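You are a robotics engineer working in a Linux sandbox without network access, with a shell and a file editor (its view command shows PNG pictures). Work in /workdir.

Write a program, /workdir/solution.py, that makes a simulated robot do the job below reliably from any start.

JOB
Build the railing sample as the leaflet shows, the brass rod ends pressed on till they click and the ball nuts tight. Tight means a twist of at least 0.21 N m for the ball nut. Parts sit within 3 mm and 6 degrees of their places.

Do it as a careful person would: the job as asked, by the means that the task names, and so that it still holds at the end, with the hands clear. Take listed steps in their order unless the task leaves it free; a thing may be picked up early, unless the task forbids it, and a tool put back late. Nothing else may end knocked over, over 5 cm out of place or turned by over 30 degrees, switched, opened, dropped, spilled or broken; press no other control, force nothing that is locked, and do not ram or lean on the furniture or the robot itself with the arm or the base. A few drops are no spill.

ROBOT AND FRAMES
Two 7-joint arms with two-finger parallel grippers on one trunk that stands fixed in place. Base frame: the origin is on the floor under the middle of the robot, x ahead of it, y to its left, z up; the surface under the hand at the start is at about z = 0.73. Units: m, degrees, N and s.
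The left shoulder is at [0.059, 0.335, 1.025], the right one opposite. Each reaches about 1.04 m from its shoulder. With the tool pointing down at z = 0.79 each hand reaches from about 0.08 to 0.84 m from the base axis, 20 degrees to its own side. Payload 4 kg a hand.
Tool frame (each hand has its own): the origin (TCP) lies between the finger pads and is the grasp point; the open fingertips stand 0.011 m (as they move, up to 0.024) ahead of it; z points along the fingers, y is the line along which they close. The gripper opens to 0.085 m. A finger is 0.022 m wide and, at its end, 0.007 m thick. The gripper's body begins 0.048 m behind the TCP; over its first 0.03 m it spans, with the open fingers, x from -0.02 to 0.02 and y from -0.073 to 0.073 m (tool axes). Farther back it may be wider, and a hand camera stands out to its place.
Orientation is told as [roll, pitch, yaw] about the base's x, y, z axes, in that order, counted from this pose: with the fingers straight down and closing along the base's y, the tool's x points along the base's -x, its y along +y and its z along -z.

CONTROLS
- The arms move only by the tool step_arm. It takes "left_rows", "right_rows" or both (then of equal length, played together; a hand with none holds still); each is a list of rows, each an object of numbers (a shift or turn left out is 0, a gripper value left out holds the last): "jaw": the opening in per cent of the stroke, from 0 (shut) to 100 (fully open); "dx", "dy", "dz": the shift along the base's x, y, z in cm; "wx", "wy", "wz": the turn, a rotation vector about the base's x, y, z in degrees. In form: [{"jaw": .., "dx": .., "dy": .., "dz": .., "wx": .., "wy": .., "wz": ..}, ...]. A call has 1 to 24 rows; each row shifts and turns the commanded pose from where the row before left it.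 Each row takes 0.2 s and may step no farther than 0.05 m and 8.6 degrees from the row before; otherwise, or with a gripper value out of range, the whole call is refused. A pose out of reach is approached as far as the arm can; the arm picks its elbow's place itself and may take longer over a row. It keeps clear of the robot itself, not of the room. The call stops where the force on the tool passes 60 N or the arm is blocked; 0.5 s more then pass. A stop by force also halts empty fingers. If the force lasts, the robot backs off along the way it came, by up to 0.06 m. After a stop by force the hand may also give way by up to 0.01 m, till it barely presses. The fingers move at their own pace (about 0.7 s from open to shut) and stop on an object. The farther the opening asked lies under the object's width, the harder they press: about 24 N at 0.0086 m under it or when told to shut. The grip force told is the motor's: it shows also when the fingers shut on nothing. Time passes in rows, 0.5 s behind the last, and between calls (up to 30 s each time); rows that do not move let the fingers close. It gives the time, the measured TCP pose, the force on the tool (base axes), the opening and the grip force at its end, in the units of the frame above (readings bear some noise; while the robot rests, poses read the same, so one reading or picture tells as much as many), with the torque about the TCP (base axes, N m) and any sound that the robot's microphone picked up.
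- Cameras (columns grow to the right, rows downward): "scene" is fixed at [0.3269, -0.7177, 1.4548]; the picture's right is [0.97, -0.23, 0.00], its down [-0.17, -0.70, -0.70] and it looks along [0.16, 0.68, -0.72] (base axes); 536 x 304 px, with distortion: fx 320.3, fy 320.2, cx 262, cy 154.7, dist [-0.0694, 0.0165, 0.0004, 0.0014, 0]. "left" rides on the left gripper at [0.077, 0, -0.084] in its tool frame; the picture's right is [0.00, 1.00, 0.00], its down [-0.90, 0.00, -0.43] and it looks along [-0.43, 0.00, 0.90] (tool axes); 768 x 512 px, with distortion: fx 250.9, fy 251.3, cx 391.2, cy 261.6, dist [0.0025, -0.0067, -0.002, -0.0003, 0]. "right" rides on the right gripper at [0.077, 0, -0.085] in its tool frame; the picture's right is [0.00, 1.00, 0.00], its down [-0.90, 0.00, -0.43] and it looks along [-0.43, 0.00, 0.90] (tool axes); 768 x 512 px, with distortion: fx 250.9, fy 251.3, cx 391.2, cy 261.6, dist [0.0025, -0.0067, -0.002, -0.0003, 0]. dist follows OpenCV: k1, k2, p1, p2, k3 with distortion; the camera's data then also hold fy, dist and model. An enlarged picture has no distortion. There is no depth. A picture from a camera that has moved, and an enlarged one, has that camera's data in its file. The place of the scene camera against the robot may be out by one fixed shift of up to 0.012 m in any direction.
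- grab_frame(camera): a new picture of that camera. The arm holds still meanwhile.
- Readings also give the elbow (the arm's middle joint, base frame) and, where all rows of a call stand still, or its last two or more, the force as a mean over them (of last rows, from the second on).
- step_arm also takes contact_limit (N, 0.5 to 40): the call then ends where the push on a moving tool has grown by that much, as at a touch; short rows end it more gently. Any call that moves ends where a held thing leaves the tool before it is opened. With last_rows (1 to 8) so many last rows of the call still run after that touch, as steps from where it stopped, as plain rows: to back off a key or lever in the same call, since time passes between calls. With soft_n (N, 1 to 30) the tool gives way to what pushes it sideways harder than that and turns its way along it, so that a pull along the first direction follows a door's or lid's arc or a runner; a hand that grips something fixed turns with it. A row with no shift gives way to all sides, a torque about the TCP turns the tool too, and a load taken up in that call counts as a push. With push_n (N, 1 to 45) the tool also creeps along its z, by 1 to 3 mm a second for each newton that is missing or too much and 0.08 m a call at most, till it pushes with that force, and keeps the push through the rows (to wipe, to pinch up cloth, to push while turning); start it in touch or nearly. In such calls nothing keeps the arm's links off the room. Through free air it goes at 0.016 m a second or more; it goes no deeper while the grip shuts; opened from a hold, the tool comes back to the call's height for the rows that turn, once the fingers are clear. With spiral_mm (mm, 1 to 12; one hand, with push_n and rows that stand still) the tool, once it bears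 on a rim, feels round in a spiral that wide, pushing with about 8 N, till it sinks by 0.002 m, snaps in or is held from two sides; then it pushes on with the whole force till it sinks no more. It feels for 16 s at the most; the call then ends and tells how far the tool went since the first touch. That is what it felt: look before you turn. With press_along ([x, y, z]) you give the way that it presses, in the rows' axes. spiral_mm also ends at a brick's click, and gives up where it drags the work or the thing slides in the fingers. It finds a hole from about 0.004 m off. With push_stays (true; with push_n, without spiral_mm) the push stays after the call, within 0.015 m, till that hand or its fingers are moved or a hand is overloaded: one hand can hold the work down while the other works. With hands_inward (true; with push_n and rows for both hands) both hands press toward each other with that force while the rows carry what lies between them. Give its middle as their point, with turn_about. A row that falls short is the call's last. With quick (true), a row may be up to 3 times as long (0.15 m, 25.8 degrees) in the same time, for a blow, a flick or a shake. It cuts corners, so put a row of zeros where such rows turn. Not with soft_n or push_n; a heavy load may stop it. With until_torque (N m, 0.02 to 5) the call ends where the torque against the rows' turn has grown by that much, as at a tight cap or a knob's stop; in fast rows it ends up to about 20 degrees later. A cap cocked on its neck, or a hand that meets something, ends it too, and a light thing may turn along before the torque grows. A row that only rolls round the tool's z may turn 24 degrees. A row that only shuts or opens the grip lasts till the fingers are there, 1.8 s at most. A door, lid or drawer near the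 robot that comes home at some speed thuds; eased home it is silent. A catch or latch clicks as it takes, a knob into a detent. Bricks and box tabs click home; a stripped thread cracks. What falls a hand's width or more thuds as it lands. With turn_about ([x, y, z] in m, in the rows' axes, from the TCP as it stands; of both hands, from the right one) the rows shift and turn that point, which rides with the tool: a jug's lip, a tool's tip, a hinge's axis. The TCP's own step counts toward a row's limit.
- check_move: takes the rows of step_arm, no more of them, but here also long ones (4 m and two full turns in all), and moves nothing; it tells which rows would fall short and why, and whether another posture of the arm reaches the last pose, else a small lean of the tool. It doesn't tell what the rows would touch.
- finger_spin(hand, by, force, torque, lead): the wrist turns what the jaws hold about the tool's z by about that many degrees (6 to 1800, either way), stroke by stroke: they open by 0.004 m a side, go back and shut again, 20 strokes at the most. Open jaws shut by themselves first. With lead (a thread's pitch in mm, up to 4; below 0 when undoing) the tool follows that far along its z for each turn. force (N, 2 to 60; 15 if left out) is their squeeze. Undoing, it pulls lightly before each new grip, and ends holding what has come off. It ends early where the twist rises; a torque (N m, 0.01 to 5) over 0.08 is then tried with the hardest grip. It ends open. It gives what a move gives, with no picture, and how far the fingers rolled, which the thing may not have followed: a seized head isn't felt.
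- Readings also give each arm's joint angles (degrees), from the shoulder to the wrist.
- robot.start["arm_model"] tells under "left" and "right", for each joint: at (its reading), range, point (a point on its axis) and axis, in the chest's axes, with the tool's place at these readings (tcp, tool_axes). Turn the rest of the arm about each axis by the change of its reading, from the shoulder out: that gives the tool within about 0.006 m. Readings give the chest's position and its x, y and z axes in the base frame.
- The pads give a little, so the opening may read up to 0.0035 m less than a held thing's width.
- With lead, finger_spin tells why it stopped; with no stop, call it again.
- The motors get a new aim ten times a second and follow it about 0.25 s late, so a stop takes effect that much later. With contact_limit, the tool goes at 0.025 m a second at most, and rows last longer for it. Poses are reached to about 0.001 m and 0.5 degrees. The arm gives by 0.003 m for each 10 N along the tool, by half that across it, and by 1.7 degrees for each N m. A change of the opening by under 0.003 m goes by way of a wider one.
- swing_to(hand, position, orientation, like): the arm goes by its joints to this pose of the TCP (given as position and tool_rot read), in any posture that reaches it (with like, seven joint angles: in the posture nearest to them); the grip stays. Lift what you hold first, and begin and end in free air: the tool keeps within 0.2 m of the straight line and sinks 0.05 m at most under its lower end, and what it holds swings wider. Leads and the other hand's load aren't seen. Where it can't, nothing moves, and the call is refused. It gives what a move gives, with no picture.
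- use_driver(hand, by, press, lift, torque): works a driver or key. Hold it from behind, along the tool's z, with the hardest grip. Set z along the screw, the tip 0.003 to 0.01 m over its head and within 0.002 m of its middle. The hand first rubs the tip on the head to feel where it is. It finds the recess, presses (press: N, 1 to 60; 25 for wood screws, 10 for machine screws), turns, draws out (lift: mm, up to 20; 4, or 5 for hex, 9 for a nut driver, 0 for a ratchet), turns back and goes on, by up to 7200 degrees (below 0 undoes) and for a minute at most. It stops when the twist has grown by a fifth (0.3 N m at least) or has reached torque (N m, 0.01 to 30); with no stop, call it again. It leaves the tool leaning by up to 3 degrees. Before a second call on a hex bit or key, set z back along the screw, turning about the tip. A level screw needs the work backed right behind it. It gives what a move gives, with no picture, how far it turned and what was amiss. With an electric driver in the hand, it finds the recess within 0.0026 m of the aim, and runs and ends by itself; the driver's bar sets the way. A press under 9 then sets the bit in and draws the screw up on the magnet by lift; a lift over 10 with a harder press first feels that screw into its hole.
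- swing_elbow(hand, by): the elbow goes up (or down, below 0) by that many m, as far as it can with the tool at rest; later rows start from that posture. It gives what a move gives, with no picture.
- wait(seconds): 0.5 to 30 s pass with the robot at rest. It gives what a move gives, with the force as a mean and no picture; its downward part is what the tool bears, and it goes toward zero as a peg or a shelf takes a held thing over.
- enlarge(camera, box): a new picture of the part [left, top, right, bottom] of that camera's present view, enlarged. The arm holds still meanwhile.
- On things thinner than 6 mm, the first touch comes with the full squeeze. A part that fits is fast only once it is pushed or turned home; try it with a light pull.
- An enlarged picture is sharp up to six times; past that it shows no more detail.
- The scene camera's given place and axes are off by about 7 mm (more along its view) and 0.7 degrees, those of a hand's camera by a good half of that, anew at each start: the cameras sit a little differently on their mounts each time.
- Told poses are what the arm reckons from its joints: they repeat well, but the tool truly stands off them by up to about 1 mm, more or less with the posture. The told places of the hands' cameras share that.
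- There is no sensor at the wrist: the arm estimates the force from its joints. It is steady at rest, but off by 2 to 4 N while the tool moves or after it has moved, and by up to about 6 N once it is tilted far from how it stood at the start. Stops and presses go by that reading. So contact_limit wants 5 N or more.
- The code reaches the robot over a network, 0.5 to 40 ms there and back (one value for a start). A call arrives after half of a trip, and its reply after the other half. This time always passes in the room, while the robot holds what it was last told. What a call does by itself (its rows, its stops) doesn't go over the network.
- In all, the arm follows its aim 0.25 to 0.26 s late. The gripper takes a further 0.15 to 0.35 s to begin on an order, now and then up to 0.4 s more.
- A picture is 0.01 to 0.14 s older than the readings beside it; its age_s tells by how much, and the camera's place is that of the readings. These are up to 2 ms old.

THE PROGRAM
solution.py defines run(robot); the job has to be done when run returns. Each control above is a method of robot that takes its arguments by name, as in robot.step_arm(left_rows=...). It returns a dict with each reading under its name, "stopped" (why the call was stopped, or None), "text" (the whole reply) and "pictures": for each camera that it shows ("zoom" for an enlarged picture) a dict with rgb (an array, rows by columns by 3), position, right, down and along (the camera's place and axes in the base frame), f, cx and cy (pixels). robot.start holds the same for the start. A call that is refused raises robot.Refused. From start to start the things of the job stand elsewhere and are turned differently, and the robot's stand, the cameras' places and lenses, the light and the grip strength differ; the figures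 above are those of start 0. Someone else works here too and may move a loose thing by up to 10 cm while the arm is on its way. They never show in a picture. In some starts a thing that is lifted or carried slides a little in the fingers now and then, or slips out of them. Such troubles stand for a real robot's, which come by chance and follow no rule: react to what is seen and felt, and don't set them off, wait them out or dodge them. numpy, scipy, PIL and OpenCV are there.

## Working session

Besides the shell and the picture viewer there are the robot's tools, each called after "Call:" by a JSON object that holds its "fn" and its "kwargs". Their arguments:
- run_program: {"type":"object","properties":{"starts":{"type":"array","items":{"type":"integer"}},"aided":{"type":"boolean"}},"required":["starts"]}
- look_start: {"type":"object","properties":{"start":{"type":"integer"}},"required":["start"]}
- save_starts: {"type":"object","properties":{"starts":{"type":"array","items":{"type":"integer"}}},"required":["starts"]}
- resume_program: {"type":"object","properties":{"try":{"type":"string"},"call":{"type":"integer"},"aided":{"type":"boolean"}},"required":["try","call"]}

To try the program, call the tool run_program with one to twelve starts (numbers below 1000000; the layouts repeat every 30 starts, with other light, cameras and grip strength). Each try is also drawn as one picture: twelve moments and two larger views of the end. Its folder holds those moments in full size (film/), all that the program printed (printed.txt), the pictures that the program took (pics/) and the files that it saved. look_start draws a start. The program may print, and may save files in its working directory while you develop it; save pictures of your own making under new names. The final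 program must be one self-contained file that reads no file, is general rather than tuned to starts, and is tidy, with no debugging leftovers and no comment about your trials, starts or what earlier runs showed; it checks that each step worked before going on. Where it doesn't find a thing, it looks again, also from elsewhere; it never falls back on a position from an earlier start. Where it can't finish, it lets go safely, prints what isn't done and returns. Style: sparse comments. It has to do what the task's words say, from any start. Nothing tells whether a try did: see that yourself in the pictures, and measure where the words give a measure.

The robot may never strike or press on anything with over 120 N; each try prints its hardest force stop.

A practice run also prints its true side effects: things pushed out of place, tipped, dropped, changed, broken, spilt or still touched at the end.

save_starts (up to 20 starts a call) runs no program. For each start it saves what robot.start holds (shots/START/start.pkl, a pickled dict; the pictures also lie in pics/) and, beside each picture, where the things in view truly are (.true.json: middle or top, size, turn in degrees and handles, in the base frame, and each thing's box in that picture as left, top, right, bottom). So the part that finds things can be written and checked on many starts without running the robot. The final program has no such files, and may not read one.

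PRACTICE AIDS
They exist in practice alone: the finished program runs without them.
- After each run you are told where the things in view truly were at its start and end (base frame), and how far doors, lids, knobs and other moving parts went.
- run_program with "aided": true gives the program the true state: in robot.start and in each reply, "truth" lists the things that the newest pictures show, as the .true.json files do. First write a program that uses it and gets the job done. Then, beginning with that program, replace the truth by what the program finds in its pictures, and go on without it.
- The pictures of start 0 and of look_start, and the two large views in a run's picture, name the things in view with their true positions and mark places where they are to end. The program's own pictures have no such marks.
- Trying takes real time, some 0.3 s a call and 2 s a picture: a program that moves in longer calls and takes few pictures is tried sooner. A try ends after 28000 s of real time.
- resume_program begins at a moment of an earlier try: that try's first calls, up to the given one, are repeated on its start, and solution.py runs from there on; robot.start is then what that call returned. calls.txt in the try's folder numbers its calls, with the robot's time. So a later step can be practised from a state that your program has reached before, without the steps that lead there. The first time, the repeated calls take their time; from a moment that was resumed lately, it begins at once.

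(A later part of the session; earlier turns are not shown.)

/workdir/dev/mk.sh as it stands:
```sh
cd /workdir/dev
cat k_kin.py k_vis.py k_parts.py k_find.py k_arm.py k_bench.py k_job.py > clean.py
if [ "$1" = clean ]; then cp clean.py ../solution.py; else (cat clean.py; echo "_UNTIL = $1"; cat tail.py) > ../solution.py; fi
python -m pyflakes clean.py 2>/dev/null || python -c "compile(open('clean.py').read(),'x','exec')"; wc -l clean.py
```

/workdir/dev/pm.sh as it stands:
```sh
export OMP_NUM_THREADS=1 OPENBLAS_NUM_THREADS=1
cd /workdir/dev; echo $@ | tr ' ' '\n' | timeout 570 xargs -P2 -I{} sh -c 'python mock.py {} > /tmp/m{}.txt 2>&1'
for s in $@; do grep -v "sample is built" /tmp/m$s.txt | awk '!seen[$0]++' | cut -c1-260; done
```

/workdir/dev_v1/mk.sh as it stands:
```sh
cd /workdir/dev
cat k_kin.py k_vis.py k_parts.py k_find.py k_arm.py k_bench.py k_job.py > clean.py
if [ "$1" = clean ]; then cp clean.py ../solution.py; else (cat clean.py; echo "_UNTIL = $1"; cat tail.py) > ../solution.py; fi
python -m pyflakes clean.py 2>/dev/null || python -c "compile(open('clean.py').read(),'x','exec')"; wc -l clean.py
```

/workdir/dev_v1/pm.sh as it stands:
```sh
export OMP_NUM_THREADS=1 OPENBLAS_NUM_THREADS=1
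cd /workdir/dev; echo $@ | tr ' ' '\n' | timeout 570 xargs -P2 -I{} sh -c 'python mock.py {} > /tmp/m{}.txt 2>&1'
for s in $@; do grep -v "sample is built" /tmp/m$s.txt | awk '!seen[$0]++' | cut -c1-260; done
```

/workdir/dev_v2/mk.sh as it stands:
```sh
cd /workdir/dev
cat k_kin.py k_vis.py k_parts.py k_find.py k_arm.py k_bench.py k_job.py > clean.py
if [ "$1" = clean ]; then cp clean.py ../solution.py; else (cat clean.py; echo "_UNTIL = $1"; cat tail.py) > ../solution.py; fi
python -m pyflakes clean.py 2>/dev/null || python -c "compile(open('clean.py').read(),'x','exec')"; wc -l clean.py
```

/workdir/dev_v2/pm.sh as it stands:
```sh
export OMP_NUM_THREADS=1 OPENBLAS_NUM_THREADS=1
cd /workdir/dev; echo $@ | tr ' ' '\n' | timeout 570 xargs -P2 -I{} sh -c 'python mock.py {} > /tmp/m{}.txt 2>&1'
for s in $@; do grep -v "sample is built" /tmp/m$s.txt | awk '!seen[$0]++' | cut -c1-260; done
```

```bash
cd /workdir; cat dev/k_bench.py
```

```text
YAWS = tuple(range(0, 360, 30))
STACK = {'cover': 0.0, 'neck': POST_TOP, 'rail': 0.1643, 'washer': 0.1843, 'nut': 0.193}
SURE, DOUBTFUL = 0.42, 0.25
CEILING = grid((0.5, 0.02), (0.8, 0.02), None) + [0.65, 0, 0.95]


class Bench:
    """What is known of the bench, and the looking that keeps it up to date."""

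    def __init__(self, robot):
        self.link = Link(robot)
        self.arms = self.left, self.right = Arm(self.link, 'left'), Arm(self.link, 'right')
        self.plate = self.mat = self.ground = self.active = self.gauged = None
        self.fixtures, self.loose, self.built = [], [], {}
        self.missed, self.phantoms = {}, []
        self.unseen = np.vstack([CEILING, CEILING[CEILING[:, 0] > 0.78] + 0.05 * Z])
        self.parked = set()

    @property
    def things(self):
        return self.fixtures + self.loose + list(self.built.values())

    def others(self, *things):
        return [other for other in self.things if other not in things]

    def cloud(self, *but):
        return np.vstack([self.unseen] + [thing.cloud for thing in self.others(*but)])

    def obstacles(self, arm):
        other = self.arms[arm is self.left]
        return np.vstack([self.cloud(), apply(other.T, other.hand.cloud)])

    def park(self, arm):
        if arm not in self.parked:
            side = arm.chain.outward
            arm.travel([[pose([0.28, side * 0.56, 1.1], aim(side * yaw))] for yaw in range(-90, 210, 30)], self.obstacles(arm))
            self.parked.add(arm)

    def use(self, arm):
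        self.park(self.arms[arm is self.left])
        self.parked.discard(arm)
        self.active = arm

    def nearest_arms(self, point):
        return sorted(self.arms, key=lambda arm: np.linalg.norm(arm.chain.shoulder - point) - 0.12 * (arm is self.active))

    def look(self, arm, points, distance, yaws=YAWS, lean=0, subjects=()):
        """Takes the camera to a place that shows the points and gives its picture, or None if there is no such place."""
        middle, obstacles = (points.min(axis=0) + points.max(axis=0)) / 2, self.obstacles(arm)
        tall = [thing for thing in self.others(*subjects) if thing.middle[2] > middle[2] + 0.03 and subjects]
        for far in distance * np.array([1, 1.3, 1.7]):
            poses = [T for T in arm.viewpoints(middle, far, yaws, lean) if arm.clearance(T[None], obstacles) > 0.02 and not any(
                thing.shape.hides(apply(inv(thing.T) @ T, arm.camera[:3, 3]), apply(inv(thing.T), middle[None]))[0] for thing in tall)]
            if poses:
                arm.travel([[T] for T in poses], obstacles)
                return arm.photo(points)
        return None

    def circle(self, arm, points, distance, subjects=()):
        """Pictures of the points from up to three sides."""
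        yaws = YAWS
        for _ in range(3):
            view = self.look(arm, points, distance, yaws, 10, subjects) if yaws else None
            if view is None:
                return
            yield view
            yaws = [yaw for yaw in yaws if np.cos(np.radians(yaw) - coordinates(arm.T)[5]) < 0.2]

    def find_plate(self):
        plate = spot_plate([View(picture) for picture in self.link.robot.start['pictures'].values()])
        for arm, yaw in product(self.arms, (0, 180)):
            if plate is None:
                self.use(arm)
                view = self.look(arm, rect(0.25, 0.35, PLATE, 0.5), 0.45, [yaw])
                plate = spot_plate([view]) if view else None
        if plate is None:
            raise Setback('the base plate was not found')
        return plate

    def tiles(self, arm, centre, offsets, distance=0.42):
        """Pictures of this arm's half of the bench."""
        side = arm.chain.outward
        views = [self.look(arm, rect(0.3, 0.19, MAT, centre[0], centre[1] + side * y), distance, [side * 90]) for y in offsets]
        return [view for view in views if view]

    def tune(self, arm, plate):
        """Calibrates the arm's camera on the plate; gives the plate's pose and pictures of the bench."""
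        self.use(arm)
        arm.open(0.085)
        side, corners = arm.chain.outward, Thing('plate', plate).box(0.02)
        yaws = np.arange(0, 360, 90) * side
        views = [self.look(arm, corners, 0.38 if yaw % 180 == 0 else 0.34, [yaw]) for yaw in yaws]
        fingers, tool = arm.photo(apply(arm.T, rect(0.02, 0.075, 0.0))), arm.T
        fingers.blockers = []
        tiles = self.tiles(arm, plate[:3, 3], (0.0, 0.17, 0.33, 0.5) if side > 0 else (0.05, 0.22, 0.39, 0.56))
        views = [view for view in views if view]
        arm.mount, plate, quality = calibrate(views + tiles[:2], fingers, tool, plate)
        for view in views + tiles:
            view.T = view.told @ arm.mount
        return (plate, tiles) if quality > 0.35 else (spot_plate(views + tiles), None)

    def explore(self):
        plate, views = self.find_plate(), []
        for arm in self.arms:
            for _ in range(3):
                seen, tiles = self.tune(arm, plate)
                plate = plate if seen is None else seen
                if tiles:
                    break
            else:
                raise Setback('the base plate was not made out')
            views += tiles
        self.plate = Thing('plate', plate)
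        self.mat, leaflet = furnish(views, plate)
        self.ground, self.fixtures = Ground(self.mat, self.plate), [self.plate, leaflet]
        wanted = {kind: count for kind, count in PARTS.items() if kind != 'rod'} | {'full rack': 1, 'block': 2}
        for thing in self.chart(views).search(wanted, self.things):
            if thing.kind == 'full rack':
                self.fixtures.append(Thing('rack', thing.T))
                self.loose += [Thing('rod', thing.T @ slot, thing.score) for slot in SLOTS]
            else:
                (self.loose if thing.kind in PARTS else self.fixtures).append(thing)

    def chart(self, views, centre=None, half=0.16):
        low, high = self.mat.middle[:2] - [0.205, 0.68], self.mat.middle[:2] + [0.38, 0.68]
        if centre is not None:
            low, high = np.maximum(low, centre[:2] - half), np.minimum(high, centre[:2] + half)
        return Chart([view.among([]) for view in views], self.ground, low, high)

    def lacking(self):
        counts = {kind: count - sum(thing.kind == kind for thing in self.things) for kind, count in PARTS.items()}
        return {kind: count for kind, count in counts.items() if count > 0}

    def lose(self, thing):
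        self.loose = [other for other in self.loose if other is not thing]
        self.missed.setdefault(thing.kind, np.r_[thing.middle[:2], MAT])

    def dismiss(self, thing):
        """Takes a thing for a false sighting, which the next searches pass over."""
        self.lose(thing)
        self.phantoms.append(thing)

    def hunt(self, kind):
        """Looks for a missing part, first where it was missed and then all over the bench."""
        spot, known = self.missed.pop(kind, None), self.others(self.plate) + self.phantoms
        if spot is not None:
            arm = self.nearest_arms(spot)[0]
            self.use(arm)
            half = 0.13 + SHAPES[kind].radius
            views = list(self.circle(arm, rect(half, half, MAT, *spot[:2]), 0.3))
            found = self.chart(views, spot, half).search({kind: 1}, known) if views else []
            if found and found[0].score > 0.3:
                self.loose += found
                return
        views, jitter = [], np.random.uniform(-0.05, 0.05, 2)
        for arm in self.nearest_arms(self.plate.middle):
            self.use(arm)
            views += self.tiles(arm, self.plate.middle[:2] + jitter, (0.07, 0.24, 0.41, 0.58))
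        self.loose += self.chart(views).search(self.lacking(), known)

    def inspect(self, arm, thing):
        """Looks closely at a loose part, brings its pose up to date and gives the pictures."""
        self.use(arm)
        views, seen = [], None
        for view in self.circle(arm, thing.box(0.02), 0.18 + thing.shape.radius, [thing]):
            views.append(view.among(self.others(thing)))
            if thing.plain:
                seen = weigh(views, thing.kind, thing.T, close=True)
                if seen.score > SURE:
                    break
        else:
            seen = study(views, thing, self.ground) if views else None
        if seen is None or seen.score < np.clip(0.7 * thing.score, DOUBTFUL, SURE):
            (self.dismiss if thing.score < SURE else self.lose)(thing)
            raise Setback(f'the {thing.kind} is not where it seemed to be')
        thing.T, thing.score, thing.plain = seen.T, seen.score, seen.plain
        return views

    def place(self, kind, index):
        """Where a part belongs in the sample as it stands."""
        if kind == 'post':
            return self.plate.T @ pose([0, SPAN * (1 - 2 * index), 0], turn(Z, 90))
        posts = [self.built['post', k].T for k in (0, 1)]
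        if kind in ('cover', 'neck', 'washer', 'nut'):
            return posts[index] @ pose(STACK[kind] * Z)
        left, right = (apply(post, (STACK[kind] if kind == 'rail' else HOLES[index]) * Z) for post in posts)
        along = unit(right - left)
        across = unit(np.cross(Z, along))
        if kind == 'rail':
            return pose((left + right) / 2, np.c_[-across, along, np.cross(along, across)])
        return pose(left - 0.015 * along if kind == 'rod' else right + 0.0155 * along, np.c_[np.cross(across, along), across, along])

    def gauge(self, arm, yaws=(0, 30, 150, 180, 210, 330)):
        """Measures where the plate and its posts stand and gives the picture."""
        self.use(arm)
        plate = self.plate
        for margin in (0.0, 0.11):
            box = apply(plate.T, np.vstack([rect(0.045 + margin, 0.135 + margin, 0), rect(0.025, 0.13, 0.21 if self.built else 0.04)]))
            view = self.look(arm, box, 0.32, yaws, 10)
            if view is None:
                raise Setback('there is no view of the plate')
            frame = [(thing.shape, inv(plate.T) @ thing.T) for thing in self.things if thing is plate or thing.kind == 'post' and thing not in self.loose]
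            T = locate(view.among(self.others(plate) if not margin else []), frame, plate.T, 0.008 + margin)
            if T is not None:
                break
        else:
            raise Setback('the plate is not where it was')
        move, plate.T = T @ inv(plate.T), T
        for thing in self.built.values():
            thing.T = move @ thing.T
        for (kind, index), thing in self.built.items():
            if kind == 'post':
                T = self.place(kind, index)
                thing.T = fit([view.among(self.others(thing))], thing.shape, T, T, (0.3, 0.3, 0.1, 0.4, 0.4, 0.6), (2.5, 1.5, 1, 0.7))
            else:
                thing.T = self.place(kind, index)
        self.gauged = arm
        return view

    def shown(self, view, thing):
        """How well a picture shows the thing in its place."""
        view.among(self.others(thing))
        T = fit([view], thing.shape, thing.T, pose(thing.middle), (0.6, 0.6, 0.3, 0.3, 0.3, 0.5), (1.5, 1))
        return support([view], thing.shape, T)

    def free_spots(self, arms, thing, R):
        """The two best poses in which a part that is turned so lies clear on the mat, in easy reach of these arms."""
        spots, points = apply(self.mat.T, grid((0.17, 0.02), (0.41, 0.02), None)), self.cloud(thing)
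        footprint = apply(resting(thing.shape, R, np.zeros(2), MAT), thing.shape.cloud)[:, :2]
        footprints = spots[:, None, :2] + np.unique(footprint.round(2), axis=0)
        low, tall = (cKDTree(cloud[:, :2]).query(footprints)[0].min(axis=1) for cloud in (points, points[points[:, 2] > 0.82]))
        room = np.minimum.reduce([low, tall - 0.04, inside(self.mat, footprints).min(axis=1) + 0.01])
        ease = np.min([arm.ease([pose(spot + 0.15 * Z, DOWN) for spot in spots]) for arm in arms], axis=0)
        merit = np.minimum(room, 0.06) + np.minimum(ease, 30) * MM + np.minimum(inside(self.mat, spots), 0.12) / 3
        chosen = []
        for k in np.argsort(-merit):
            if room[k] > 0.012 and ease[k] > 10 and len(chosen) < 2 and all(np.linalg.norm(spots[k] - other) > 0.1 for other in chosen):
                chosen.append(spots[k])
        return [resting(thing.shape, R, spot[:2], MAT) for spot in chosen]
```

```bash
cd /workdir; cat dev/k_find.py
```

```text
CELL = 2 * MM
PARTS = {'post': 2, 'cover': 2, 'rod': 3, 'end': 3, 'neck': 2, 'rail': 1, 'washer': 2, 'nut': 2}
# Ways to rest on a level, the usual one first: a tilt about y, and the turn after which it looks the same from above.
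RESTS = {'post': [(0, 90), (90, 180)], 'cover': [(0, 90), (90, 360), (180, 90)], 'rod': [(91.1, 360)],
         'end': [(0, 0), (90, 180)], 'neck': [(0, 0), (90, 180)], 'rail': [(0, 180), (90, 180)],
         'washer': [(0, 0), (90, 360), (180, 0)], 'nut': [(0, 0), (76, 360)], 'full rack': [(0, 180)], 'block': [(0, 90)]}


class Thing:
    """A part or fixture; it is plain if it rests squarely on a known level."""

    def __init__(self, kind, T, score=1.0, plain=True):
        self.kind, self.shape, self.T, self.score, self.plain = kind, SHAPES[kind], T, score, plain
        self.grip, self.width, self.failures = None, None, 0

    @property
    def middle(self):
        return apply(self.T, self.shape.middle)

    @property
    def cloud(self):
        return np.vstack([apply(self.T, self.shape.cloud), self.middle])

    def box(self, margin):
        corners = self.shape.corners
        return apply(self.T, corners + margin * np.sign(corners - self.shape.middle))


def about(point, R):
    return pose(point, R) @ pose(-np.asarray(point))


def resting(shape, R, xy, level):
    """The pose with the middle over xy and the lowest point on the level."""
    return pose(np.r_[xy - (R @ shape.middle)[:2], level - (shape.vertices @ R[2]).min()], R)


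def inside(thing, points):
    """How far within the edge of the mat or the plate points lie."""
    return (thing.shape.high[:2] - np.abs((points[..., :2] - thing.T[:2, 3]) @ thing.T[:2, :2])).min(axis=-1)


class Ground:
    """The levels on which things lie."""

    def __init__(self, mat, plate):
        self.mat, self.plate = mat, plate

    def height(self, points):
        return np.select([inside(self.plate, points) > -3 * MM, inside(self.mat, points) > -2 * MM], [PLATE + 2.5 * MM, MAT], TABLE)

    def carries(self, thing):
        """Whether a pose keeps clear of the levels under it."""
        cloud = thing.cloud
        levels = np.select([inside(self.plate, cloud) > 5 * MM, inside(self.mat, cloud) > 8 * MM], [PLATE, MAT], TABLE)
        return (cloud[:, 2] > levels - 6 * MM).all()

    def bears(self, level, points, margin):
        if level == TABLE:
            return inside(self.mat, points) < margin
        return inside(self.plate if level == PLATE else self.mat, points) > -margin


def rests(kind):
    """The tilts, periods and levels at which a kind may rest, the usual one first."""
    stands = {'rod': [(90, 360, RAISED)], 'washer': [(0, 0, RAISED)]}
    return stands.get(kind, []) + [(*rest, level) for rest, level in product(RESTS[kind], (MAT, TABLE, PLATE))]


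def twins(kind, T, close=False):
    """Poses that are easily taken for this one."""
    if kind == 'post':
        return [T] if T[2, 2] > 0.7 else [T, T @ about([0, 0, POST_TOP / 2], turn(Y, 180))]
    if kind == 'full rack':
        return [T, T @ pose(R=turn(Z, 180))]
    flips = kind == 'rod' or close and kind in ('cover', 'washer', 'end')
    return [T, T @ about(SHAPES[kind].middle, turn(Y, 180))] if flips else [T]


def drilled(views, T):
    """A post's pose, turned by a quarter if its cross holes show on the other faces."""
    def vote(view, T):
        eye = apply(inv(T), view.eye) - HOLES[1] * Z
        pixels = (abs(eye[0]) - 0.015) / np.linalg.norm(eye) * 0.011 * view.scale(apply(T, HOLES[1] * Z))
        scores, share = view.agreement(BORES, T, grid((0.6, 0.6), (0.6, 0.6), (0.6, 0.6)) * MM)
        return (scores.max() - 0.12) * share * np.clip((pixels - 1.5) / 6, 0, 1)

    return max((T, T @ pose(R=turn(Z, 90))), key=lambda T: sum(vote(view, T) for view in views))


def colour_fits(views, kind, T):
    """From 0 to 1, how well the colour of its top suits the thing."""
    cloud = apply(T, SHAPES[kind].cloud)
    top = cloud[cloud[:, 2] >= np.percentile(cloud[:, 2], 75) - MM]
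    colours = [sample(view.rgb, view.project(top[shown])) for view in views if (shown := view.shows(top)).any()]
    r, _, b = np.vstack(colours + [[90, 90, 90]]).astype(float).T
    warmth = b / (r + 1)
    if kind in ('neck', 'end'):
        return min(np.mean((warmth < 0.42)[b < 200]) / 0.2, 1)
    if kind == 'block':
        return min(np.mean((warmth > 0.35) & (warmth < 0.72)) / 0.5, 1)
    return min(np.mean((warmth > 0.68) | (r < 60)) / 0.5, 1)


def weigh(views, kind, T, slant=0, close=False):
    """Fits a guess, which may be tilted by so many degrees, to the pictures that show it and scores it."""
    shape = SHAPES[kind]
    views = [view for view in views if view.shows(apply(T, shape.corners)).any()]
    if not views:
        return Thing(kind, T, 0.0)
    span, reaches = ((7, 1), (2.5, 1.5, 1, 0.7)) if close else ((4.5, 1.5), (4, 2.5, 1.5))
    T = seek(views, shape, [T], grid(span, span, None) * MM, 0.7 * span[1] * MM if close else MM)
    things = []
    for T in twins(kind, T, close):
        T = fit(views, shape, T, pose(apply(T, shape.middle)), (2, 2, 0.15 + slant / 2, 0.1 + slant, 0.1 + slant, 3), reaches)
        T = drilled(views, T) if kind == 'post' else T
        clutter = 0 if close else max(np.mean([view.clutter(shape, T) for view in views]), 0)
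        score = (support(views, shape, T) - 0.6 * clutter) * (1 + colour_fits(views, kind, T)) / 2
        things.append(Thing(kind, T, score, not slant))
    return max(things, key=lambda thing: thing.score + 0.025 * thing.T[2, 2])


def study(views, thing, ground):
    """Tries all the ways in which a thing may rest where it is."""
    kind, shape, middle = thing.kind, thing.shape, thing.middle
    axis = thing.T[:3, 0 if abs(thing.T[2, 2]) > 0.7 else 2]
    heading, shifts = np.degrees(np.arctan2(axis[1], axis[0])), grid((12, 1.5), (12, 1.5), None) * MM
    square = []
    for tilt, period, level in rests(kind):
        if ground.bears(level, middle, 0.02):
            yaws = heading + np.arange(0, period + 1, 10 if shape.radius < 0.05 else 90)
            poses = [resting(shape, turn(Z, yaw) @ turn(Y, tilt), middle[:2], level) for yaw in yaws]
            square.append(weigh(views, kind, seek(views, shape, poses, shifts, MM), close=True))
    square.sort(key=lambda guess: -guess.score)
    slope = min(15, np.degrees(0.012 / shape.radius))
    tips = [np.eye(3)] + [turn(unit(direction), slope) for direction in ring(1, 0, 8)]
    tipped, shifts = [], grid((6, 1.5), (6, 1.5), (9, 3)) * MM
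    for guess in [thing] + square[:2]:
        T = seek(views, shape, [about(guess.middle, R) @ guess.T for R in tips], shifts, MM)
        tipped.append(weigh(views, kind, T, 6, close=True))
    return max(filter(ground.carries, square + tipped), key=lambda guess: guess.score + 0.06 * guess.plain, default=None)


def locate(view, frame, T, reach):
    """The pose of the plate, which may have slid this far; frame holds the shapes that ride on it. None if it doesn't show."""
    step = max(reach / 36, MM)
    turns = np.linspace(-1, 1, 3 + 2 * int(reach / 0.012)) * min(reach / 0.006, 25)
    shifts = grid((reach, step), (reach, step), None)
    poses = [T @ pose(R=turn(Z, angle)) for angle in turns]
    scores = np.array([sum(np.multiply(*view.agreement(shape, U @ local, shifts, 0.7 * step)) for shape, local in frame) for U in poses])
    best, shift = np.unravel_index(scores.argmax(), scores.shape)
    T, plate = shifted(poses[best], shifts[shift]), SHAPES['plate']
    T = fit([view], plate, T, T, (2, 2, 0.05, 0.01, 0.01, 1), (2 + step / MM, 1.5, 1, 0.7))
    return T if support([view], plate, T) > 0.25 else None


def spot_plate(views):
    """The plate's rough pose, by the red label on it."""
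    shape, shifts, best, least = SHAPES['plate'], grid((30, 2), (30, 2), None) * MM, None, 0.1
    for view in views:
        r, g, b = view.rgb.astype(float).transpose(2, 0, 1)
        red = (r > 1.7 * g) & (r > 1.6 * b) & (r > 60) & (b > 0.7 * g)
        _, _, stats, centres = cv2.connectedComponentsWithStats(red.astype(np.uint8))
        for spot in view.on_level(centres[1:][stats[1:, 4] > 25], PLATE) + 0.025 * X:
            if 0.2 < spot[0] < 0.8 and abs(spot[1]) < 0.5:
                scores = np.multiply(*view.agreement(shape, pose(spot), shifts, 1.5 * MM))
                if scores.max() > least:
                    best, least = pose(spot + shifts[scores.argmax()]), scores.max()
    return best


def calibrate(views, fingers, tool, plate):
    """A camera's error of mounting and the plate's pose, from pictures of the plate and of the open fingers."""
    shape, shifts = SHAPES['plate'], grid((24, 1.5), (24, 1.5), None) * MM
    turned = [plate @ pose(R=turn(Z, yaw)) for yaw in range(-9, 10, 3)]
    seen = np.median([seek([view], shape, turned, shifts, MM) for view in views], axis=0)
    plate = pose(seen[:3, 3], turn(Z, np.degrees(np.arctan2(seen[1, 0], seen[0, 0]))))
    sigma = np.r_[4 * MM, 4 * MM, 7 * MM, [0.007] * 3, 5 * MM, 5 * MM, 0.5 * MM, 1e-3, 1e-3, 0.03]
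    mount, far = np.eye(4), [(view, shape) for view in views]
    for sights, reaches in ((far, (8, 6, 5, 4, 3, 2, 1.5)), (far + [(fingers, OPEN_PADS)], (2.5, 2, 1.5, 1, 0.8))):
        for view, _ in sights:
            view.T = view.told @ mount

        def model(x):
            return [view.T @ inv(view.T @ nudge(x)) @ (tool if view is fingers else plate @ nudge(x[6:])) for view, _ in sights]

        x, quality = adjust(sights, model, sigma, np.multiply(reaches, MM))
        mount, plate = mount @ nudge(x), plate @ nudge(x[6:])
    for view in views:
        view.T = view.told @ mount
    return mount, plate, quality


def blank(mask, points):
    cv2.fillConvexPoly(mask, cv2.convexHull(points.round().astype(np.int32)), 0)


class Chart:
    """Pictures laid on a level of the bench, as seen from straight above."""

    def __init__(self, views, ground, low, high):
        self.views, self.ground, self.low = [copy(view) for view in views], ground, np.asarray(low)
        self.size = tuple(((high - self.low) / CELL).round().astype(int).tolist())
        self.places = self.low + np.dstack(np.meshgrid(*map(np.arange, self.size))) * CELL
        self.free = np.ones(self.size[::-1], np.uint8)
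        blurs = [(0.4 * CELL * view.f / (view.eye[2] - MAT)) ** 2 - 1 for view in views]
        self.tones = [cv2.GaussianBlur(view.tone, (0, 0), np.sqrt(blur)) if blur > 0.5 else view.tone for view, blur in zip(views, blurs)]
        self.open = [np.pad(np.ones(view.size[::-1] - 6, np.float32), 3) for view in views]
        for view, mask in zip(views, self.open):
            for shape, T in view.hands:
                for local in (apply(inv(view.T) @ T, solid) for solid in shape.solids):
                    if (local[:, 2] > 0.01).all():
                        blank(mask, view.pixels(local))

    def explain(self, thing):
        """Takes a thing that is known out of the search."""
        for view in self.views:
            view.blockers = view.blockers + [(thing.shape, thing.T)]
        for solid in thing.shape.solids:
            footprint = apply(thing.T, solid)[:, None, :2] + ring(4 * MM, 0, 8)[:, :2]
            blank(self.free, (footprint.reshape(-1, 2) - self.low) / CELL)

    def vacant(self, thing):
        u, v = np.clip((thing.middle[:2] - self.low) / CELL, 0, np.array(self.size) - 1).astype(int)
        return self.free[v, u]

    def edges(self, z):
        total, weight = 0.0, 0.6
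        for view, *images in zip(self.views, self.open, self.tones):
            H = inv(view.T)[:3] @ [[CELL, 0, self.low[0]], [0, CELL, self.low[1]], [0, 0, z], [0, 0, 1]]
            H[:2] = view.f * H[:2] + np.outer(view.centre, H[2])
            shown, tone = (cv2.warpPerspective(image, H, self.size, flags=cv2.INTER_LINEAR | cv2.WARP_INVERSE_MAP)
                           for image in images)
            total, weight = total + directions(tone, 10 * view.grain) * shown[..., None], weight + shown[..., None]
        field = total / weight * self.free[..., None]
        return field - cv2.blur(field, (11, 11))

    def guesses(self, shape, tilt, period, level, count):
        """The poses at which the outline from above best meets the edges."""
        borne = self.ground.bears(level, self.places, 0.01) & (self.free > 0)
        if borne.sum() < 2000:
            return []
        T = resting(shape, tilt, np.zeros(2), level)
        points, tangents = shape.contour(apply(inv(T), [0, 0, level + 0.6]), 400)
        points, normals = apply(T, points), np.cross(tangents @ tilt.T, Z)
        half = int(np.linalg.norm(points[:, :2], axis=1).max() / CELL) + 2
        field = np.pad(self.edges(np.median(points[:, 2])), ((half, half), (half, half), (0, 0)))
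        best, which = np.zeros(self.size[::-1], np.float32), np.zeros(self.size[::-1])
        for yaw in np.linspace(0, period, 1 + int(np.radians(period) * half / 2.2), endpoint=False):
            R, template = turn(Z, yaw)[:2].T, np.zeros((2 * half + 1, 2 * half + 1, 2), np.float32)
            u, v = (half + points @ R / CELL).round().astype(int).T
            np.add.at(template, (v, u), pattern(normals @ R))
            score = cv2.matchTemplate(field, template, cv2.TM_CCORR)
            which[score > best], best = yaw, np.maximum(score, best)
        peaks = (best == ndimage.maximum_filter(best, 9)) & (best > 0.05) & borne
        order = np.argsort(-best[peaks])[:count]
        return [resting(shape, turn(Z, yaw) @ tilt, xy, level) for xy, yaw in zip(self.places[peaks][order], which[peaks][order])]

    def search(self, wanted, known):
        """Finds so many things of each kind: first the plain ones, then the faint ones and those that rest oddly."""
        found = []
        for thing in known:
            self.explain(thing)
        for ways, enough in ((1, 0.62), (1, 0.44), (None, 0.4), (None, 0.2)):
            candidates = []
            for kind, count in wanted.items():
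                missing = count - sum(thing.kind == kind for thing in found)
                for tilt, period, level in rests(kind)[:ways] if missing else ():
                    guesses = self.guesses(SHAPES[kind], turn(Y, tilt), period, level, missing + 4)
                    candidates += [weigh(self.views, kind, T, 0 if ways else 5) for T in guesses]
            for thing in sorted(candidates, key=lambda thing: -thing.score):
                room = sum(other.kind == thing.kind for other in found) < wanted[thing.kind]
                if thing.score > enough and room and self.vacant(thing):
                    found.append(thing)
                    self.explain(thing)
        return found


def furnish(views, plate):
    """The mat and the leaflet behind it."""
    shape = SHAPES['mat']
    mat = seek(views, shape, [plate @ pose([0, 0, MAT - PLATE], turn(Z, yaw)) for yaw in np.arange(-4, 4.1)],
               grid((80, 4), (80, 4), None) * MM, 3 * MM)
    mat = fit(views, shape, mat, mat, (5, 5, 0.1, 0.01, 0.01, 1), (6, 3))
    behind = [mat @ pose([shape.high[0] + 0.07, 0, TABLE - MAT + 2 * MM], turn(Z, yaw)) for yaw in range(-24, 25, 2)]
    leaflet = seek(views, SHAPES['leaflet'], behind, grid((68, 4), (140, 4), None) * MM, 3 * MM)
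    return Thing('mat', mat), Thing('leaflet', fit(views, SHAPES['leaflet'], leaflet, leaflet, (5, 8, 1, 0.2, 2, 2), (8, 5, 3, 2)))
```

```bash
cd /workdir; sh dev/mk.sh None; time sh dev/pm.sh 1 2 3 4
```

```text
1780 clean.py
   elbow right
1 [0.478 0.01 ] t 896 calls 427 pics 91 cpu 45 ['restage nut [-0.02 -0.51 -0.01] t0.2>1.0']
   elbow right
2 [ 0.578 -0.04 ] t 898 calls 428 pics 92 cpu 42 ['restage nut [ 0.21 -0.34 -0.01] t0.2>1.0']
   elbow right
3 [ 0.578 -0.09 ] t 899 calls 423 pics 90 cpu 48 ['restage cover [ 0.16  0.04 -0.01] t1.0>1.0']
4 [0.528 0.11 ] t 913 calls 419 pics 95 cpu 39 ['cover cost 12', 'restage cover [ 0.25 -0.41 -0.02] t-1.0>0.3']
real	1m31.662s
user	2m56.071s
sys	0m0.776s
```

Call:
{"fn": "run_program", "kwargs": {"starts": [1,7,4,2,5,6,8], "aided": true}}

```text
start 1: the program ran to its end; ended at 1660 s after 808 calls; force stops 0; side effects: none; picture: runs/025_start1/film.png
truly, at the start (base frame, m): square post middle [0.539, -0.325, 0.843], turned 37.0 degrees; square cover middle [0.614, 0.278, 0.749], turned -64.0 degrees; brass neck middle [0.608, -0.025, 0.749], turned -26.0 degrees; stepped washer middle [0.483, -0.14, 0.754], turned -90.0 degrees; square post middle [0.395, -0.261, 0.843], turned -6.0 degrees; square cover middle [0.638, 0.397, 0.749], turned 100.0 degrees; brass neck middle [0.664, 0.098, 0.749], turned 0.0 degrees; stepped washer middle [0.483, -0.21, 0.754], turned -90.0 degrees; handrail middle [0.357, 0.047, 0.752], turned 99.0 degrees; cross rod middle [0.407, 0.348, 0.759], turned 0.0 degrees; cross rod middle [0.467, 0.348, 0.759], turned 0.0 degrees; cross rod middle [0.527, 0.348, 0.759], turned 0.0 degrees; ball nut middle [0.695, 0.027, 0.763], turned -59.0 degrees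; ball nut middle [0.663, -0.056, 0.763], turned -116.0 degrees; brass rod end middle [0.365, -0.311, 0.752], turned -109.0 degrees; brass rod end middle [0.69, -0.17, 0.752], turned -77.0 degrees
truly, at the end (base frame, m): square post middle [0.528, 0.14, 0.855], turned -90.0 degrees; square cover middle [0.528, -0.02, 0.761], turned -90.0 degrees; brass neck middle [0.529, 0.14, 0.911], turned -18.0 degrees; stepped washer middle [0.528, 0.139, 0.942], turned -46.0 degrees; square post middle [0.528, -0.02, 0.855], turned 89.0 degrees; square cover middle [0.529, 0.139, 0.761], turned -90.0 degrees; brass neck middle [0.528, -0.02, 0.911], turned 15.0 degrees; stepped washer middle [0.529, -0.02, 0.942], turned -63.0 degrees; handrail middle [0.53, 0.06, 0.928], turned 90.0 degrees; cross rod middle [0.528, 0.057, 0.808], turned 0.0 degrees; cross rod middle [0.529, 0.058, 0.841], turned 0.0 degrees; cross rod middle [0.528, 0.058, 0.874], turned 0.0 degrees; ball nut middle [0.528, 0.139, 0.968], turned -139.0 degrees; ball nut middle [0.528, -0.02, 0.968], turned -36.0 degrees; brass rod end middle [0.528, -0.047, 0.874], turned 180.0 degrees; brass rod end middle [0.528, -0.047, 0.808], turned -180.0 degrees
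post 1: the post slipped out
post 1: the post slipped out
cover 2: the cover slipped out
end 3: the end slipped out
washer 1: the fingers missed the washer
washer 2: the washer slipped out
the sample is built

start 7: the program ran to its end; ended at 1223 s after 609 calls; force stops 0; side effects: none; picture: runs/025_start7/film.png
truly, at the start (base frame, m): square post middle [0.418, -0.155, 0.843], turned 170.0 degrees; square cover middle [0.37, 0.174, 0.749], turned -105.0 degrees; brass neck middle [0.353, -0.132, 0.749], turned -173.0 degrees; stepped washer middle [0.483, -0.14, 0.754], turned -90.0 degrees; square post middle [0.643, -0.335, 0.843], turned -114.0 degrees; square cover middle [0.678, 0.421, 0.749], turned -37.0 degrees; brass neck middle [0.536, -0.257, 0.749], turned 90.0 degrees; stepped washer middle [0.483, -0.21, 0.754], turned -90.0 degrees; handrail middle [0.629, 0.063, 0.752], turned 77.0 degrees; cross rod middle [0.407, 0.348, 0.759], turned 0.0 degrees; cross rod middle [0.467, 0.348, 0.759], turned 0.0 degrees; cross rod middle [0.527, 0.348, 0.759], turned 0.0 degrees; ball nut middle [0.725, -0.232, 0.751], turned 12.0 degrees; ball nut middle [0.334, -0.255, 0.763], turned -61.0 degrees; brass rod end middle [0.458, -0.004, 0.752], turned -116.0 degrees; brass rod end middle [0.7, -0.127, 0.752], turned -125.0 degrees
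truly, at the end (base frame, m): square post middle [0.528, 0.14, 0.855], turned -90.0 degrees; square cover middle [0.528, -0.02, 0.761], turned 180.0 degrees; brass neck middle [0.528, 0.139, 0.911], turned 172.0 degrees; stepped washer middle [0.529, 0.139, 0.942], turned -143.0 degrees; square post middle [0.528, -0.02, 0.855], turned -90.0 degrees; square cover middle [0.529, 0.14, 0.761], turned 180.0 degrees; brass neck middle [0.529, -0.019, 0.911], turned 44.0 degrees; stepped washer middle [0.529, -0.02, 0.942], turned -62.0 degrees; handrail middle [0.529, 0.059, 0.928], turned 90.0 degrees; cross rod middle [0.529, 0.058, 0.808], turned 0.0 degrees; cross rod middle [0.529, 0.058, 0.841], turned 0.0 degrees; cross rod middle [0.529, 0.058, 0.874], turned 0.0 degrees; ball nut middle [0.528, -0.019, 0.968], turned 20.0 degrees; ball nut middle [0.528, 0.14, 0.968], turned -148.0 degrees; brass rod end middle [0.528, -0.047, 0.841], turned 180.0 degrees; brass rod end middle [0.528, -0.046, 0.808], turned 180.0 degrees
cover 1: the cover slipped out
end 3: the end does not lie as it seemed to
end 3: the end is not where it seemed to be
the sample is built

start 4: the program ran to its end; ended at 1290 s after 624 calls; force stops 0; side effects: none; picture: runs/025_start4/film.png
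truly, at the start (base frame, m): square post middle [0.379, -0.397, 0.843], turned 114.0 degrees; square cover middle [0.537, 0.038, 0.749], turned -147.0 degrees; brass neck middle [0.226, -0.196, 0.749], turned -77.0 degrees; stepped washer middle [0.383, -0.19, 0.754], turned -90.0 degrees; square post middle [0.435, -0.325, 0.843], turned -3.0 degrees; square cover middle [0.527, 0.126, 0.749], turned 64.0 degrees; brass neck middle [0.504, -0.067, 0.749], turned -95.0 degrees; stepped washer middle [0.383, -0.26, 0.754], turned -90.0 degrees; handrail middle [0.301, 0.043, 0.752], turned 111.0 degrees; cross rod middle [0.307, 0.297, 0.759], turned 0.0 degrees; cross rod middle [0.367, 0.297, 0.759], turned 0.0 degrees; cross rod middle [0.427, 0.297, 0.759], turned 0.0 degrees; ball nut middle [0.236, -0.246, 0.763], turned 149.0 degrees; ball nut middle [0.712, -0.307, 0.745], turned 79.0 degrees; brass rod end middle [0.441, -0.419, 0.752], turned 122.0 degrees; brass rod end middle [0.47, -0.232, 0.752], turned -109.0 degrees
truly, at the end (base frame, m): square post middle [0.429, 0.09, 0.855], turned -91.0 degrees; square cover middle [0.429, 0.089, 0.761], turned 90.0 degrees; brass neck middle [0.429, -0.07, 0.911], turned -93.0 degrees; stepped washer middle [0.429, -0.07, 0.942], turned -102.0 degrees; square post middle [0.429, -0.07, 0.855], turned -91.0 degrees; square cover middle [0.428, -0.071, 0.761], turned 180.0 degrees; brass neck middle [0.429, 0.09, 0.911], turned -73.0 degrees; stepped washer middle [0.429, 0.089, 0.942], turned -131.0 degrees; handrail middle [0.429, 0.009, 0.928], turned 90.0 degrees; cross rod middle [0.429, 0.007, 0.874], turned 0.0 degrees; cross rod middle [0.429, 0.008, 0.808], turned 0.0 degrees; cross rod middle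 [0.429, 0.007, 0.841], turned 0.0 degrees; ball nut middle [0.429, 0.09, 0.968], turned 21.0 degrees; ball nut middle [0.429, -0.07, 0.968], turned 37.0 degrees; brass rod end middle [0.429, -0.097, 0.841], turned 180.0 degrees; brass rod end middle [0.429, -0.096, 0.808], turned -180.0 degrees
rail 1: the fingers met something beside the rail
rail 1: the rail is not where it seemed to be
the sample is built

start 2: the program ran to its end; ended at 1639 s after 1051 calls; force stops 0; side effects: none; picture: runs/025_start2/film.png
truly, at the start (base frame, m): square post middle [0.732, -0.093, 0.843], turned 46.0 degrees; square cover middle [0.711, 0.401, 0.749], turned -139.0 degrees; brass neck middle [0.693, 0.043, 0.749], turned 100.0 degrees; stepped washer middle [0.533, -0.19, 0.754], turned -90.0 degrees; square post middle [0.66, -0.257, 0.843], turned -117.0 degrees; square cover middle [0.698, 0.178, 0.749], turned -102.0 degrees; brass neck middle [0.392, -0.383, 0.749], turned 126.0 degrees; stepped washer middle [0.533, -0.26, 0.754], turned -90.0 degrees; handrail middle [0.438, 0.01, 0.752], turned -90.0 degrees; cross rod middle [0.457, 0.298, 0.759], turned 0.0 degrees; cross rod middle [0.517, 0.298, 0.759], turned 0.0 degrees; cross rod middle [0.577, 0.298, 0.759], turned 0.0 degrees; ball nut middle [0.722, -0.378, 0.763], turned -103.0 degrees; ball nut middle [0.524, -0.369, 0.763], turned -158.0 degrees; brass rod end middle [0.699, -0.042, 0.752], turned 50.0 degrees; brass rod end middle [0.59, -0.291, 0.752], turned -164.0 degrees
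truly, at the end (base frame, m): square post middle [0.581, 0.034, 0.855], turned 89.0 degrees; square cover middle [0.58, -0.125, 0.761], turned 180.0 degrees; brass neck middle [0.693, 0.043, 0.749], turned 100.0 degrees; stepped washer middle [0.533, -0.191, 0.754], turned -90.0 degrees; square post middle [0.58, -0.125, 0.855], turned -90.0 degrees; square cover middle [0.581, 0.035, 0.761], turned 179.0 degrees; brass neck middle [0.393, -0.383, 0.749], turned 126.0 degrees; stepped washer middle [0.534, -0.26, 0.754], turned -90.0 degrees; handrail middle [0.438, 0.01, 0.752], turned -90.0 degrees; cross rod middle [0.58, -0.038, 0.808], turned 0.0 degrees; cross rod middle [0.58, -0.017, 0.841], turned -177.0 degrees; cross rod middle [0.581, -0.037, 0.874], turned 0.0 degrees; ball nut middle [0.723, -0.378, 0.763], turned -103.0 degrees; ball nut middle [0.525, -0.369, 0.763], turned -158.0 degrees; brass rod end middle [0.444, -0.187, 0.752], turned 127.0 degrees; brass rod end middle [0.591, -0.291, 0.752], turned -164.0 degrees
rod 3: the fingers missed the rod
end 1: the end would not click
end 1: the end would not click
end 1: the end would not click
end 1: the end would not click
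end 1: the end would not click
end 1: the end would not click
end 1: the end would not click
end 1: the end slipped out
end 1: the end would not click
end 1: the end would not click
end 1: the end would not click
end 1: the end would not click
end 1 could not be fitted
not done: end 1, end 2, end 3, neck 1, neck 2, rail 1, washer 1, washer 2, nut 1, nut 2

start 5: the program ran to its end; ended at 1272 s after 636 calls; force stops 0; side effects: none; picture: runs/025_start5/film.png
truly, at the start (base frame, m): square post middle [0.741, -0.166, 0.831], turned -16.0 degrees; square cover middle [0.707, 0.446, 0.749], turned -112.0 degrees; brass neck middle [0.619, -0.221, 0.749], turned -87.0 degrees; stepped washer middle [0.483, -0.09, 0.754], turned -90.0 degrees; square post middle [0.705, -0.252, 0.843], turned -47.0 degrees; square cover middle [0.669, 0.328, 0.749], turned -60.0 degrees; brass neck middle [0.683, 0.074, 0.749], turned 172.0 degrees; stepped washer middle [0.483, -0.16, 0.754], turned -90.0 degrees; handrail middle [0.409, 0.149, 0.752], turned -101.0 degrees; cross rod middle [0.407, 0.398, 0.759], turned 0.0 degrees; cross rod middle [0.467, 0.398, 0.759], turned 0.0 degrees; cross rod middle [0.527, 0.398, 0.759], turned 0.0 degrees; ball nut middle [0.478, -0.287, 0.763], turned -127.0 degrees; ball nut middle [0.363, -0.263, 0.763], turned 84.0 degrees; brass rod end middle [0.543, -0.306, 0.752], turned -180.0 degrees; brass rod end middle [0.439, -0.188, 0.752], turned 100.0 degrees
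truly, at the end (base frame, m): square post middle [0.527, 0.029, 0.855], turned 89.0 degrees; square cover middle [0.528, 0.03, 0.761], turned 180.0 degrees; brass neck middle [0.527, 0.03, 0.911], turned -97.0 degrees; stepped washer middle [0.528, 0.189, 0.942], turned -98.0 degrees; square post middle [0.528, 0.19, 0.855], turned 89.0 degrees; square cover middle [0.528, 0.189, 0.761], turned -90.0 degrees; brass neck middle [0.528, 0.19, 0.911], turned 146.0 degrees; stepped washer middle [0.527, 0.03, 0.942], turned -77.0 degrees; handrail middle [0.528, 0.111, 0.928], turned -90.0 degrees; cross rod middle [0.528, 0.107, 0.808], turned -1.0 degrees; cross rod middle [0.527, 0.108, 0.841], turned -1.0 degrees; cross rod middle [0.528, 0.108, 0.874], turned -1.0 degrees; ball nut middle [0.527, 0.029, 0.968], turned -154.0 degrees; ball nut middle [0.528, 0.19, 0.968], turned 1.0 degrees; brass rod end middle [0.527, 0.003, 0.808], turned 179.0 degrees; brass rod end middle [0.527, 0.004, 0.874], turned 180.0 degrees
cover 1: the cover slipped out
nut 2: the nut slipped out
the sample is built

start 6: the program ran to its end; ended at 1291 s after 621 calls; force stops 0; side effects: none; picture: runs/025_start6/film.png
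truly, at the start (base frame, m): square post middle [0.47, -0.229, 0.843], turned -54.0 degrees; square cover middle [0.698, 0.166, 0.749], turned 177.0 degrees; brass neck middle [0.656, -0.216, 0.749], turned 164.0 degrees; stepped washer middle [0.533, -0.14, 0.754], turned -90.0 degrees; square post middle [0.698, -0.076, 0.843], turned 164.0 degrees; square cover middle [0.669, 0.318, 0.749], turned -42.0 degrees; brass neck middle [0.701, -0.33, 0.749], turned 11.0 degrees; stepped washer middle [0.533, -0.21, 0.754], turned -90.0 degrees; handrail middle [0.468, 0.004, 0.752], turned 90.0 degrees; cross rod middle [0.457, 0.347, 0.759], turned 0.0 degrees; cross rod middle [0.517, 0.347, 0.759], turned 0.0 degrees; cross rod middle [0.577, 0.347, 0.759], turned 0.0 degrees; ball nut middle [0.66, 0.026, 0.763], turned -5.0 degrees; ball nut middle [0.752, -0.266, 0.763], turned 22.0 degrees; brass rod end middle [0.376, -0.308, 0.752], turned 91.0 degrees; brass rod end middle [0.37, -0.108, 0.752], turned -161.0 degrees
truly, at the end (base frame, m): square post middle [0.578, 0.139, 0.855], turned 89.0 degrees; square cover middle [0.578, 0.139, 0.761], turned 180.0 degrees; brass neck middle [0.578, -0.02, 0.911], turned 114.0 degrees; stepped washer middle [0.578, 0.139, 0.942], turned 5.0 degrees; square post middle [0.578, -0.02, 0.855], turned -91.0 degrees; square cover middle [0.578, -0.02, 0.761], turned 0.0 degrees; brass neck middle [0.578, 0.139, 0.911], turned 6.0 degrees; stepped washer middle [0.579, -0.02, 0.942], turned -112.0 degrees; handrail middle [0.579, 0.06, 0.928], turned 90.0 degrees; cross rod middle [0.578, 0.057, 0.808], turned -1.0 degrees; cross rod middle [0.578, 0.057, 0.874], turned -1.0 degrees; cross rod middle [0.578,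 0.057, 0.841], turned -1.0 degrees; ball nut middle [0.578, 0.139, 0.968], turned 121.0 degrees; ball nut middle [0.578, -0.02, 0.968], turned 27.0 degrees; brass rod end middle [0.578, -0.047, 0.841], turned 179.0 degrees; brass rod end middle [0.577, -0.047, 0.874], turned 180.0 degrees
rod 2: the fingers missed the rod
the sample is built

start 8: the program ran to its end; ended at 1145 s after 581 calls; force stops 0; side effects: none; picture: runs/025_start8/film.png
truly, at the start (base frame, m): square post middle [0.231, -0.201, 0.843], turned 60.0 degrees; square cover middle [0.525, 0.376, 0.749], turned -149.0 degrees; brass neck middle [0.537, 0.118, 0.749], turned 28.0 degrees; stepped washer middle [0.383, -0.14, 0.754], turned -90.0 degrees; square post middle [0.552, -0.055, 0.843], turned -137.0 degrees; square cover middle [0.515, 0.46, 0.749], turned 68.0 degrees; brass neck middle [0.279, -0.123, 0.749], turned 175.0 degrees; stepped washer middle [0.383, -0.21, 0.754], turned -90.0 degrees; handrail middle [0.288, 0.06, 0.752], turned -90.0 degrees; cross rod middle [0.307, 0.347, 0.759], turned 0.0 degrees; cross rod middle [0.367, 0.347, 0.759], turned 0.0 degrees; cross rod middle [0.427, 0.347, 0.759], turned 0.0 degrees; ball nut middle [0.515, -0.317, 0.763], turned -16.0 degrees; ball nut middle [0.225, -0.279, 0.763], turned 75.0 degrees; brass rod end middle [0.355, 0.118, 0.752], turned 79.0 degrees; brass rod end middle [0.238, -0.138, 0.752], turned 68.0 degrees
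truly, at the end (base frame, m): square post middle [0.428, 0.14, 0.855], turned 90.0 degrees; square cover middle [0.428, -0.02, 0.761], turned 0.0 degrees; brass neck middle [0.426, 0.139, 0.911], turned 24.0 degrees; stepped washer middle [0.427, 0.14, 0.942], turned -141.0 degrees; square post middle [0.427, -0.019, 0.855], turned -90.0 degrees; square cover middle [0.428, 0.14, 0.761], turned 180.0 degrees; brass neck middle [0.427, -0.019, 0.911], turned -127.0 degrees; stepped washer middle [0.427, -0.02, 0.942], turned -53.0 degrees; handrail middle [0.427, 0.06, 0.928], turned -89.0 degrees; cross rod middle [0.428, 0.058, 0.808], turned 0.0 degrees; cross rod middle [0.427, 0.058, 0.842], turned 0.0 degrees; cross rod middle [0.427, 0.058, 0.875], turned 0.0 degrees; ball nut middle [0.426, -0.019, 0.968], turned 32.0 degrees; ball nut middle [0.427, 0.14, 0.968], turned -88.0 degrees; brass rod end middle [0.427, -0.046, 0.875], turned 0.0 degrees; brass rod end middle [0.427, -0.046, 0.842], turned 179.0 degrees
neck 2: the fingers missed the neck
neck 2: the neck is not where it seemed to be
the sample is built
```

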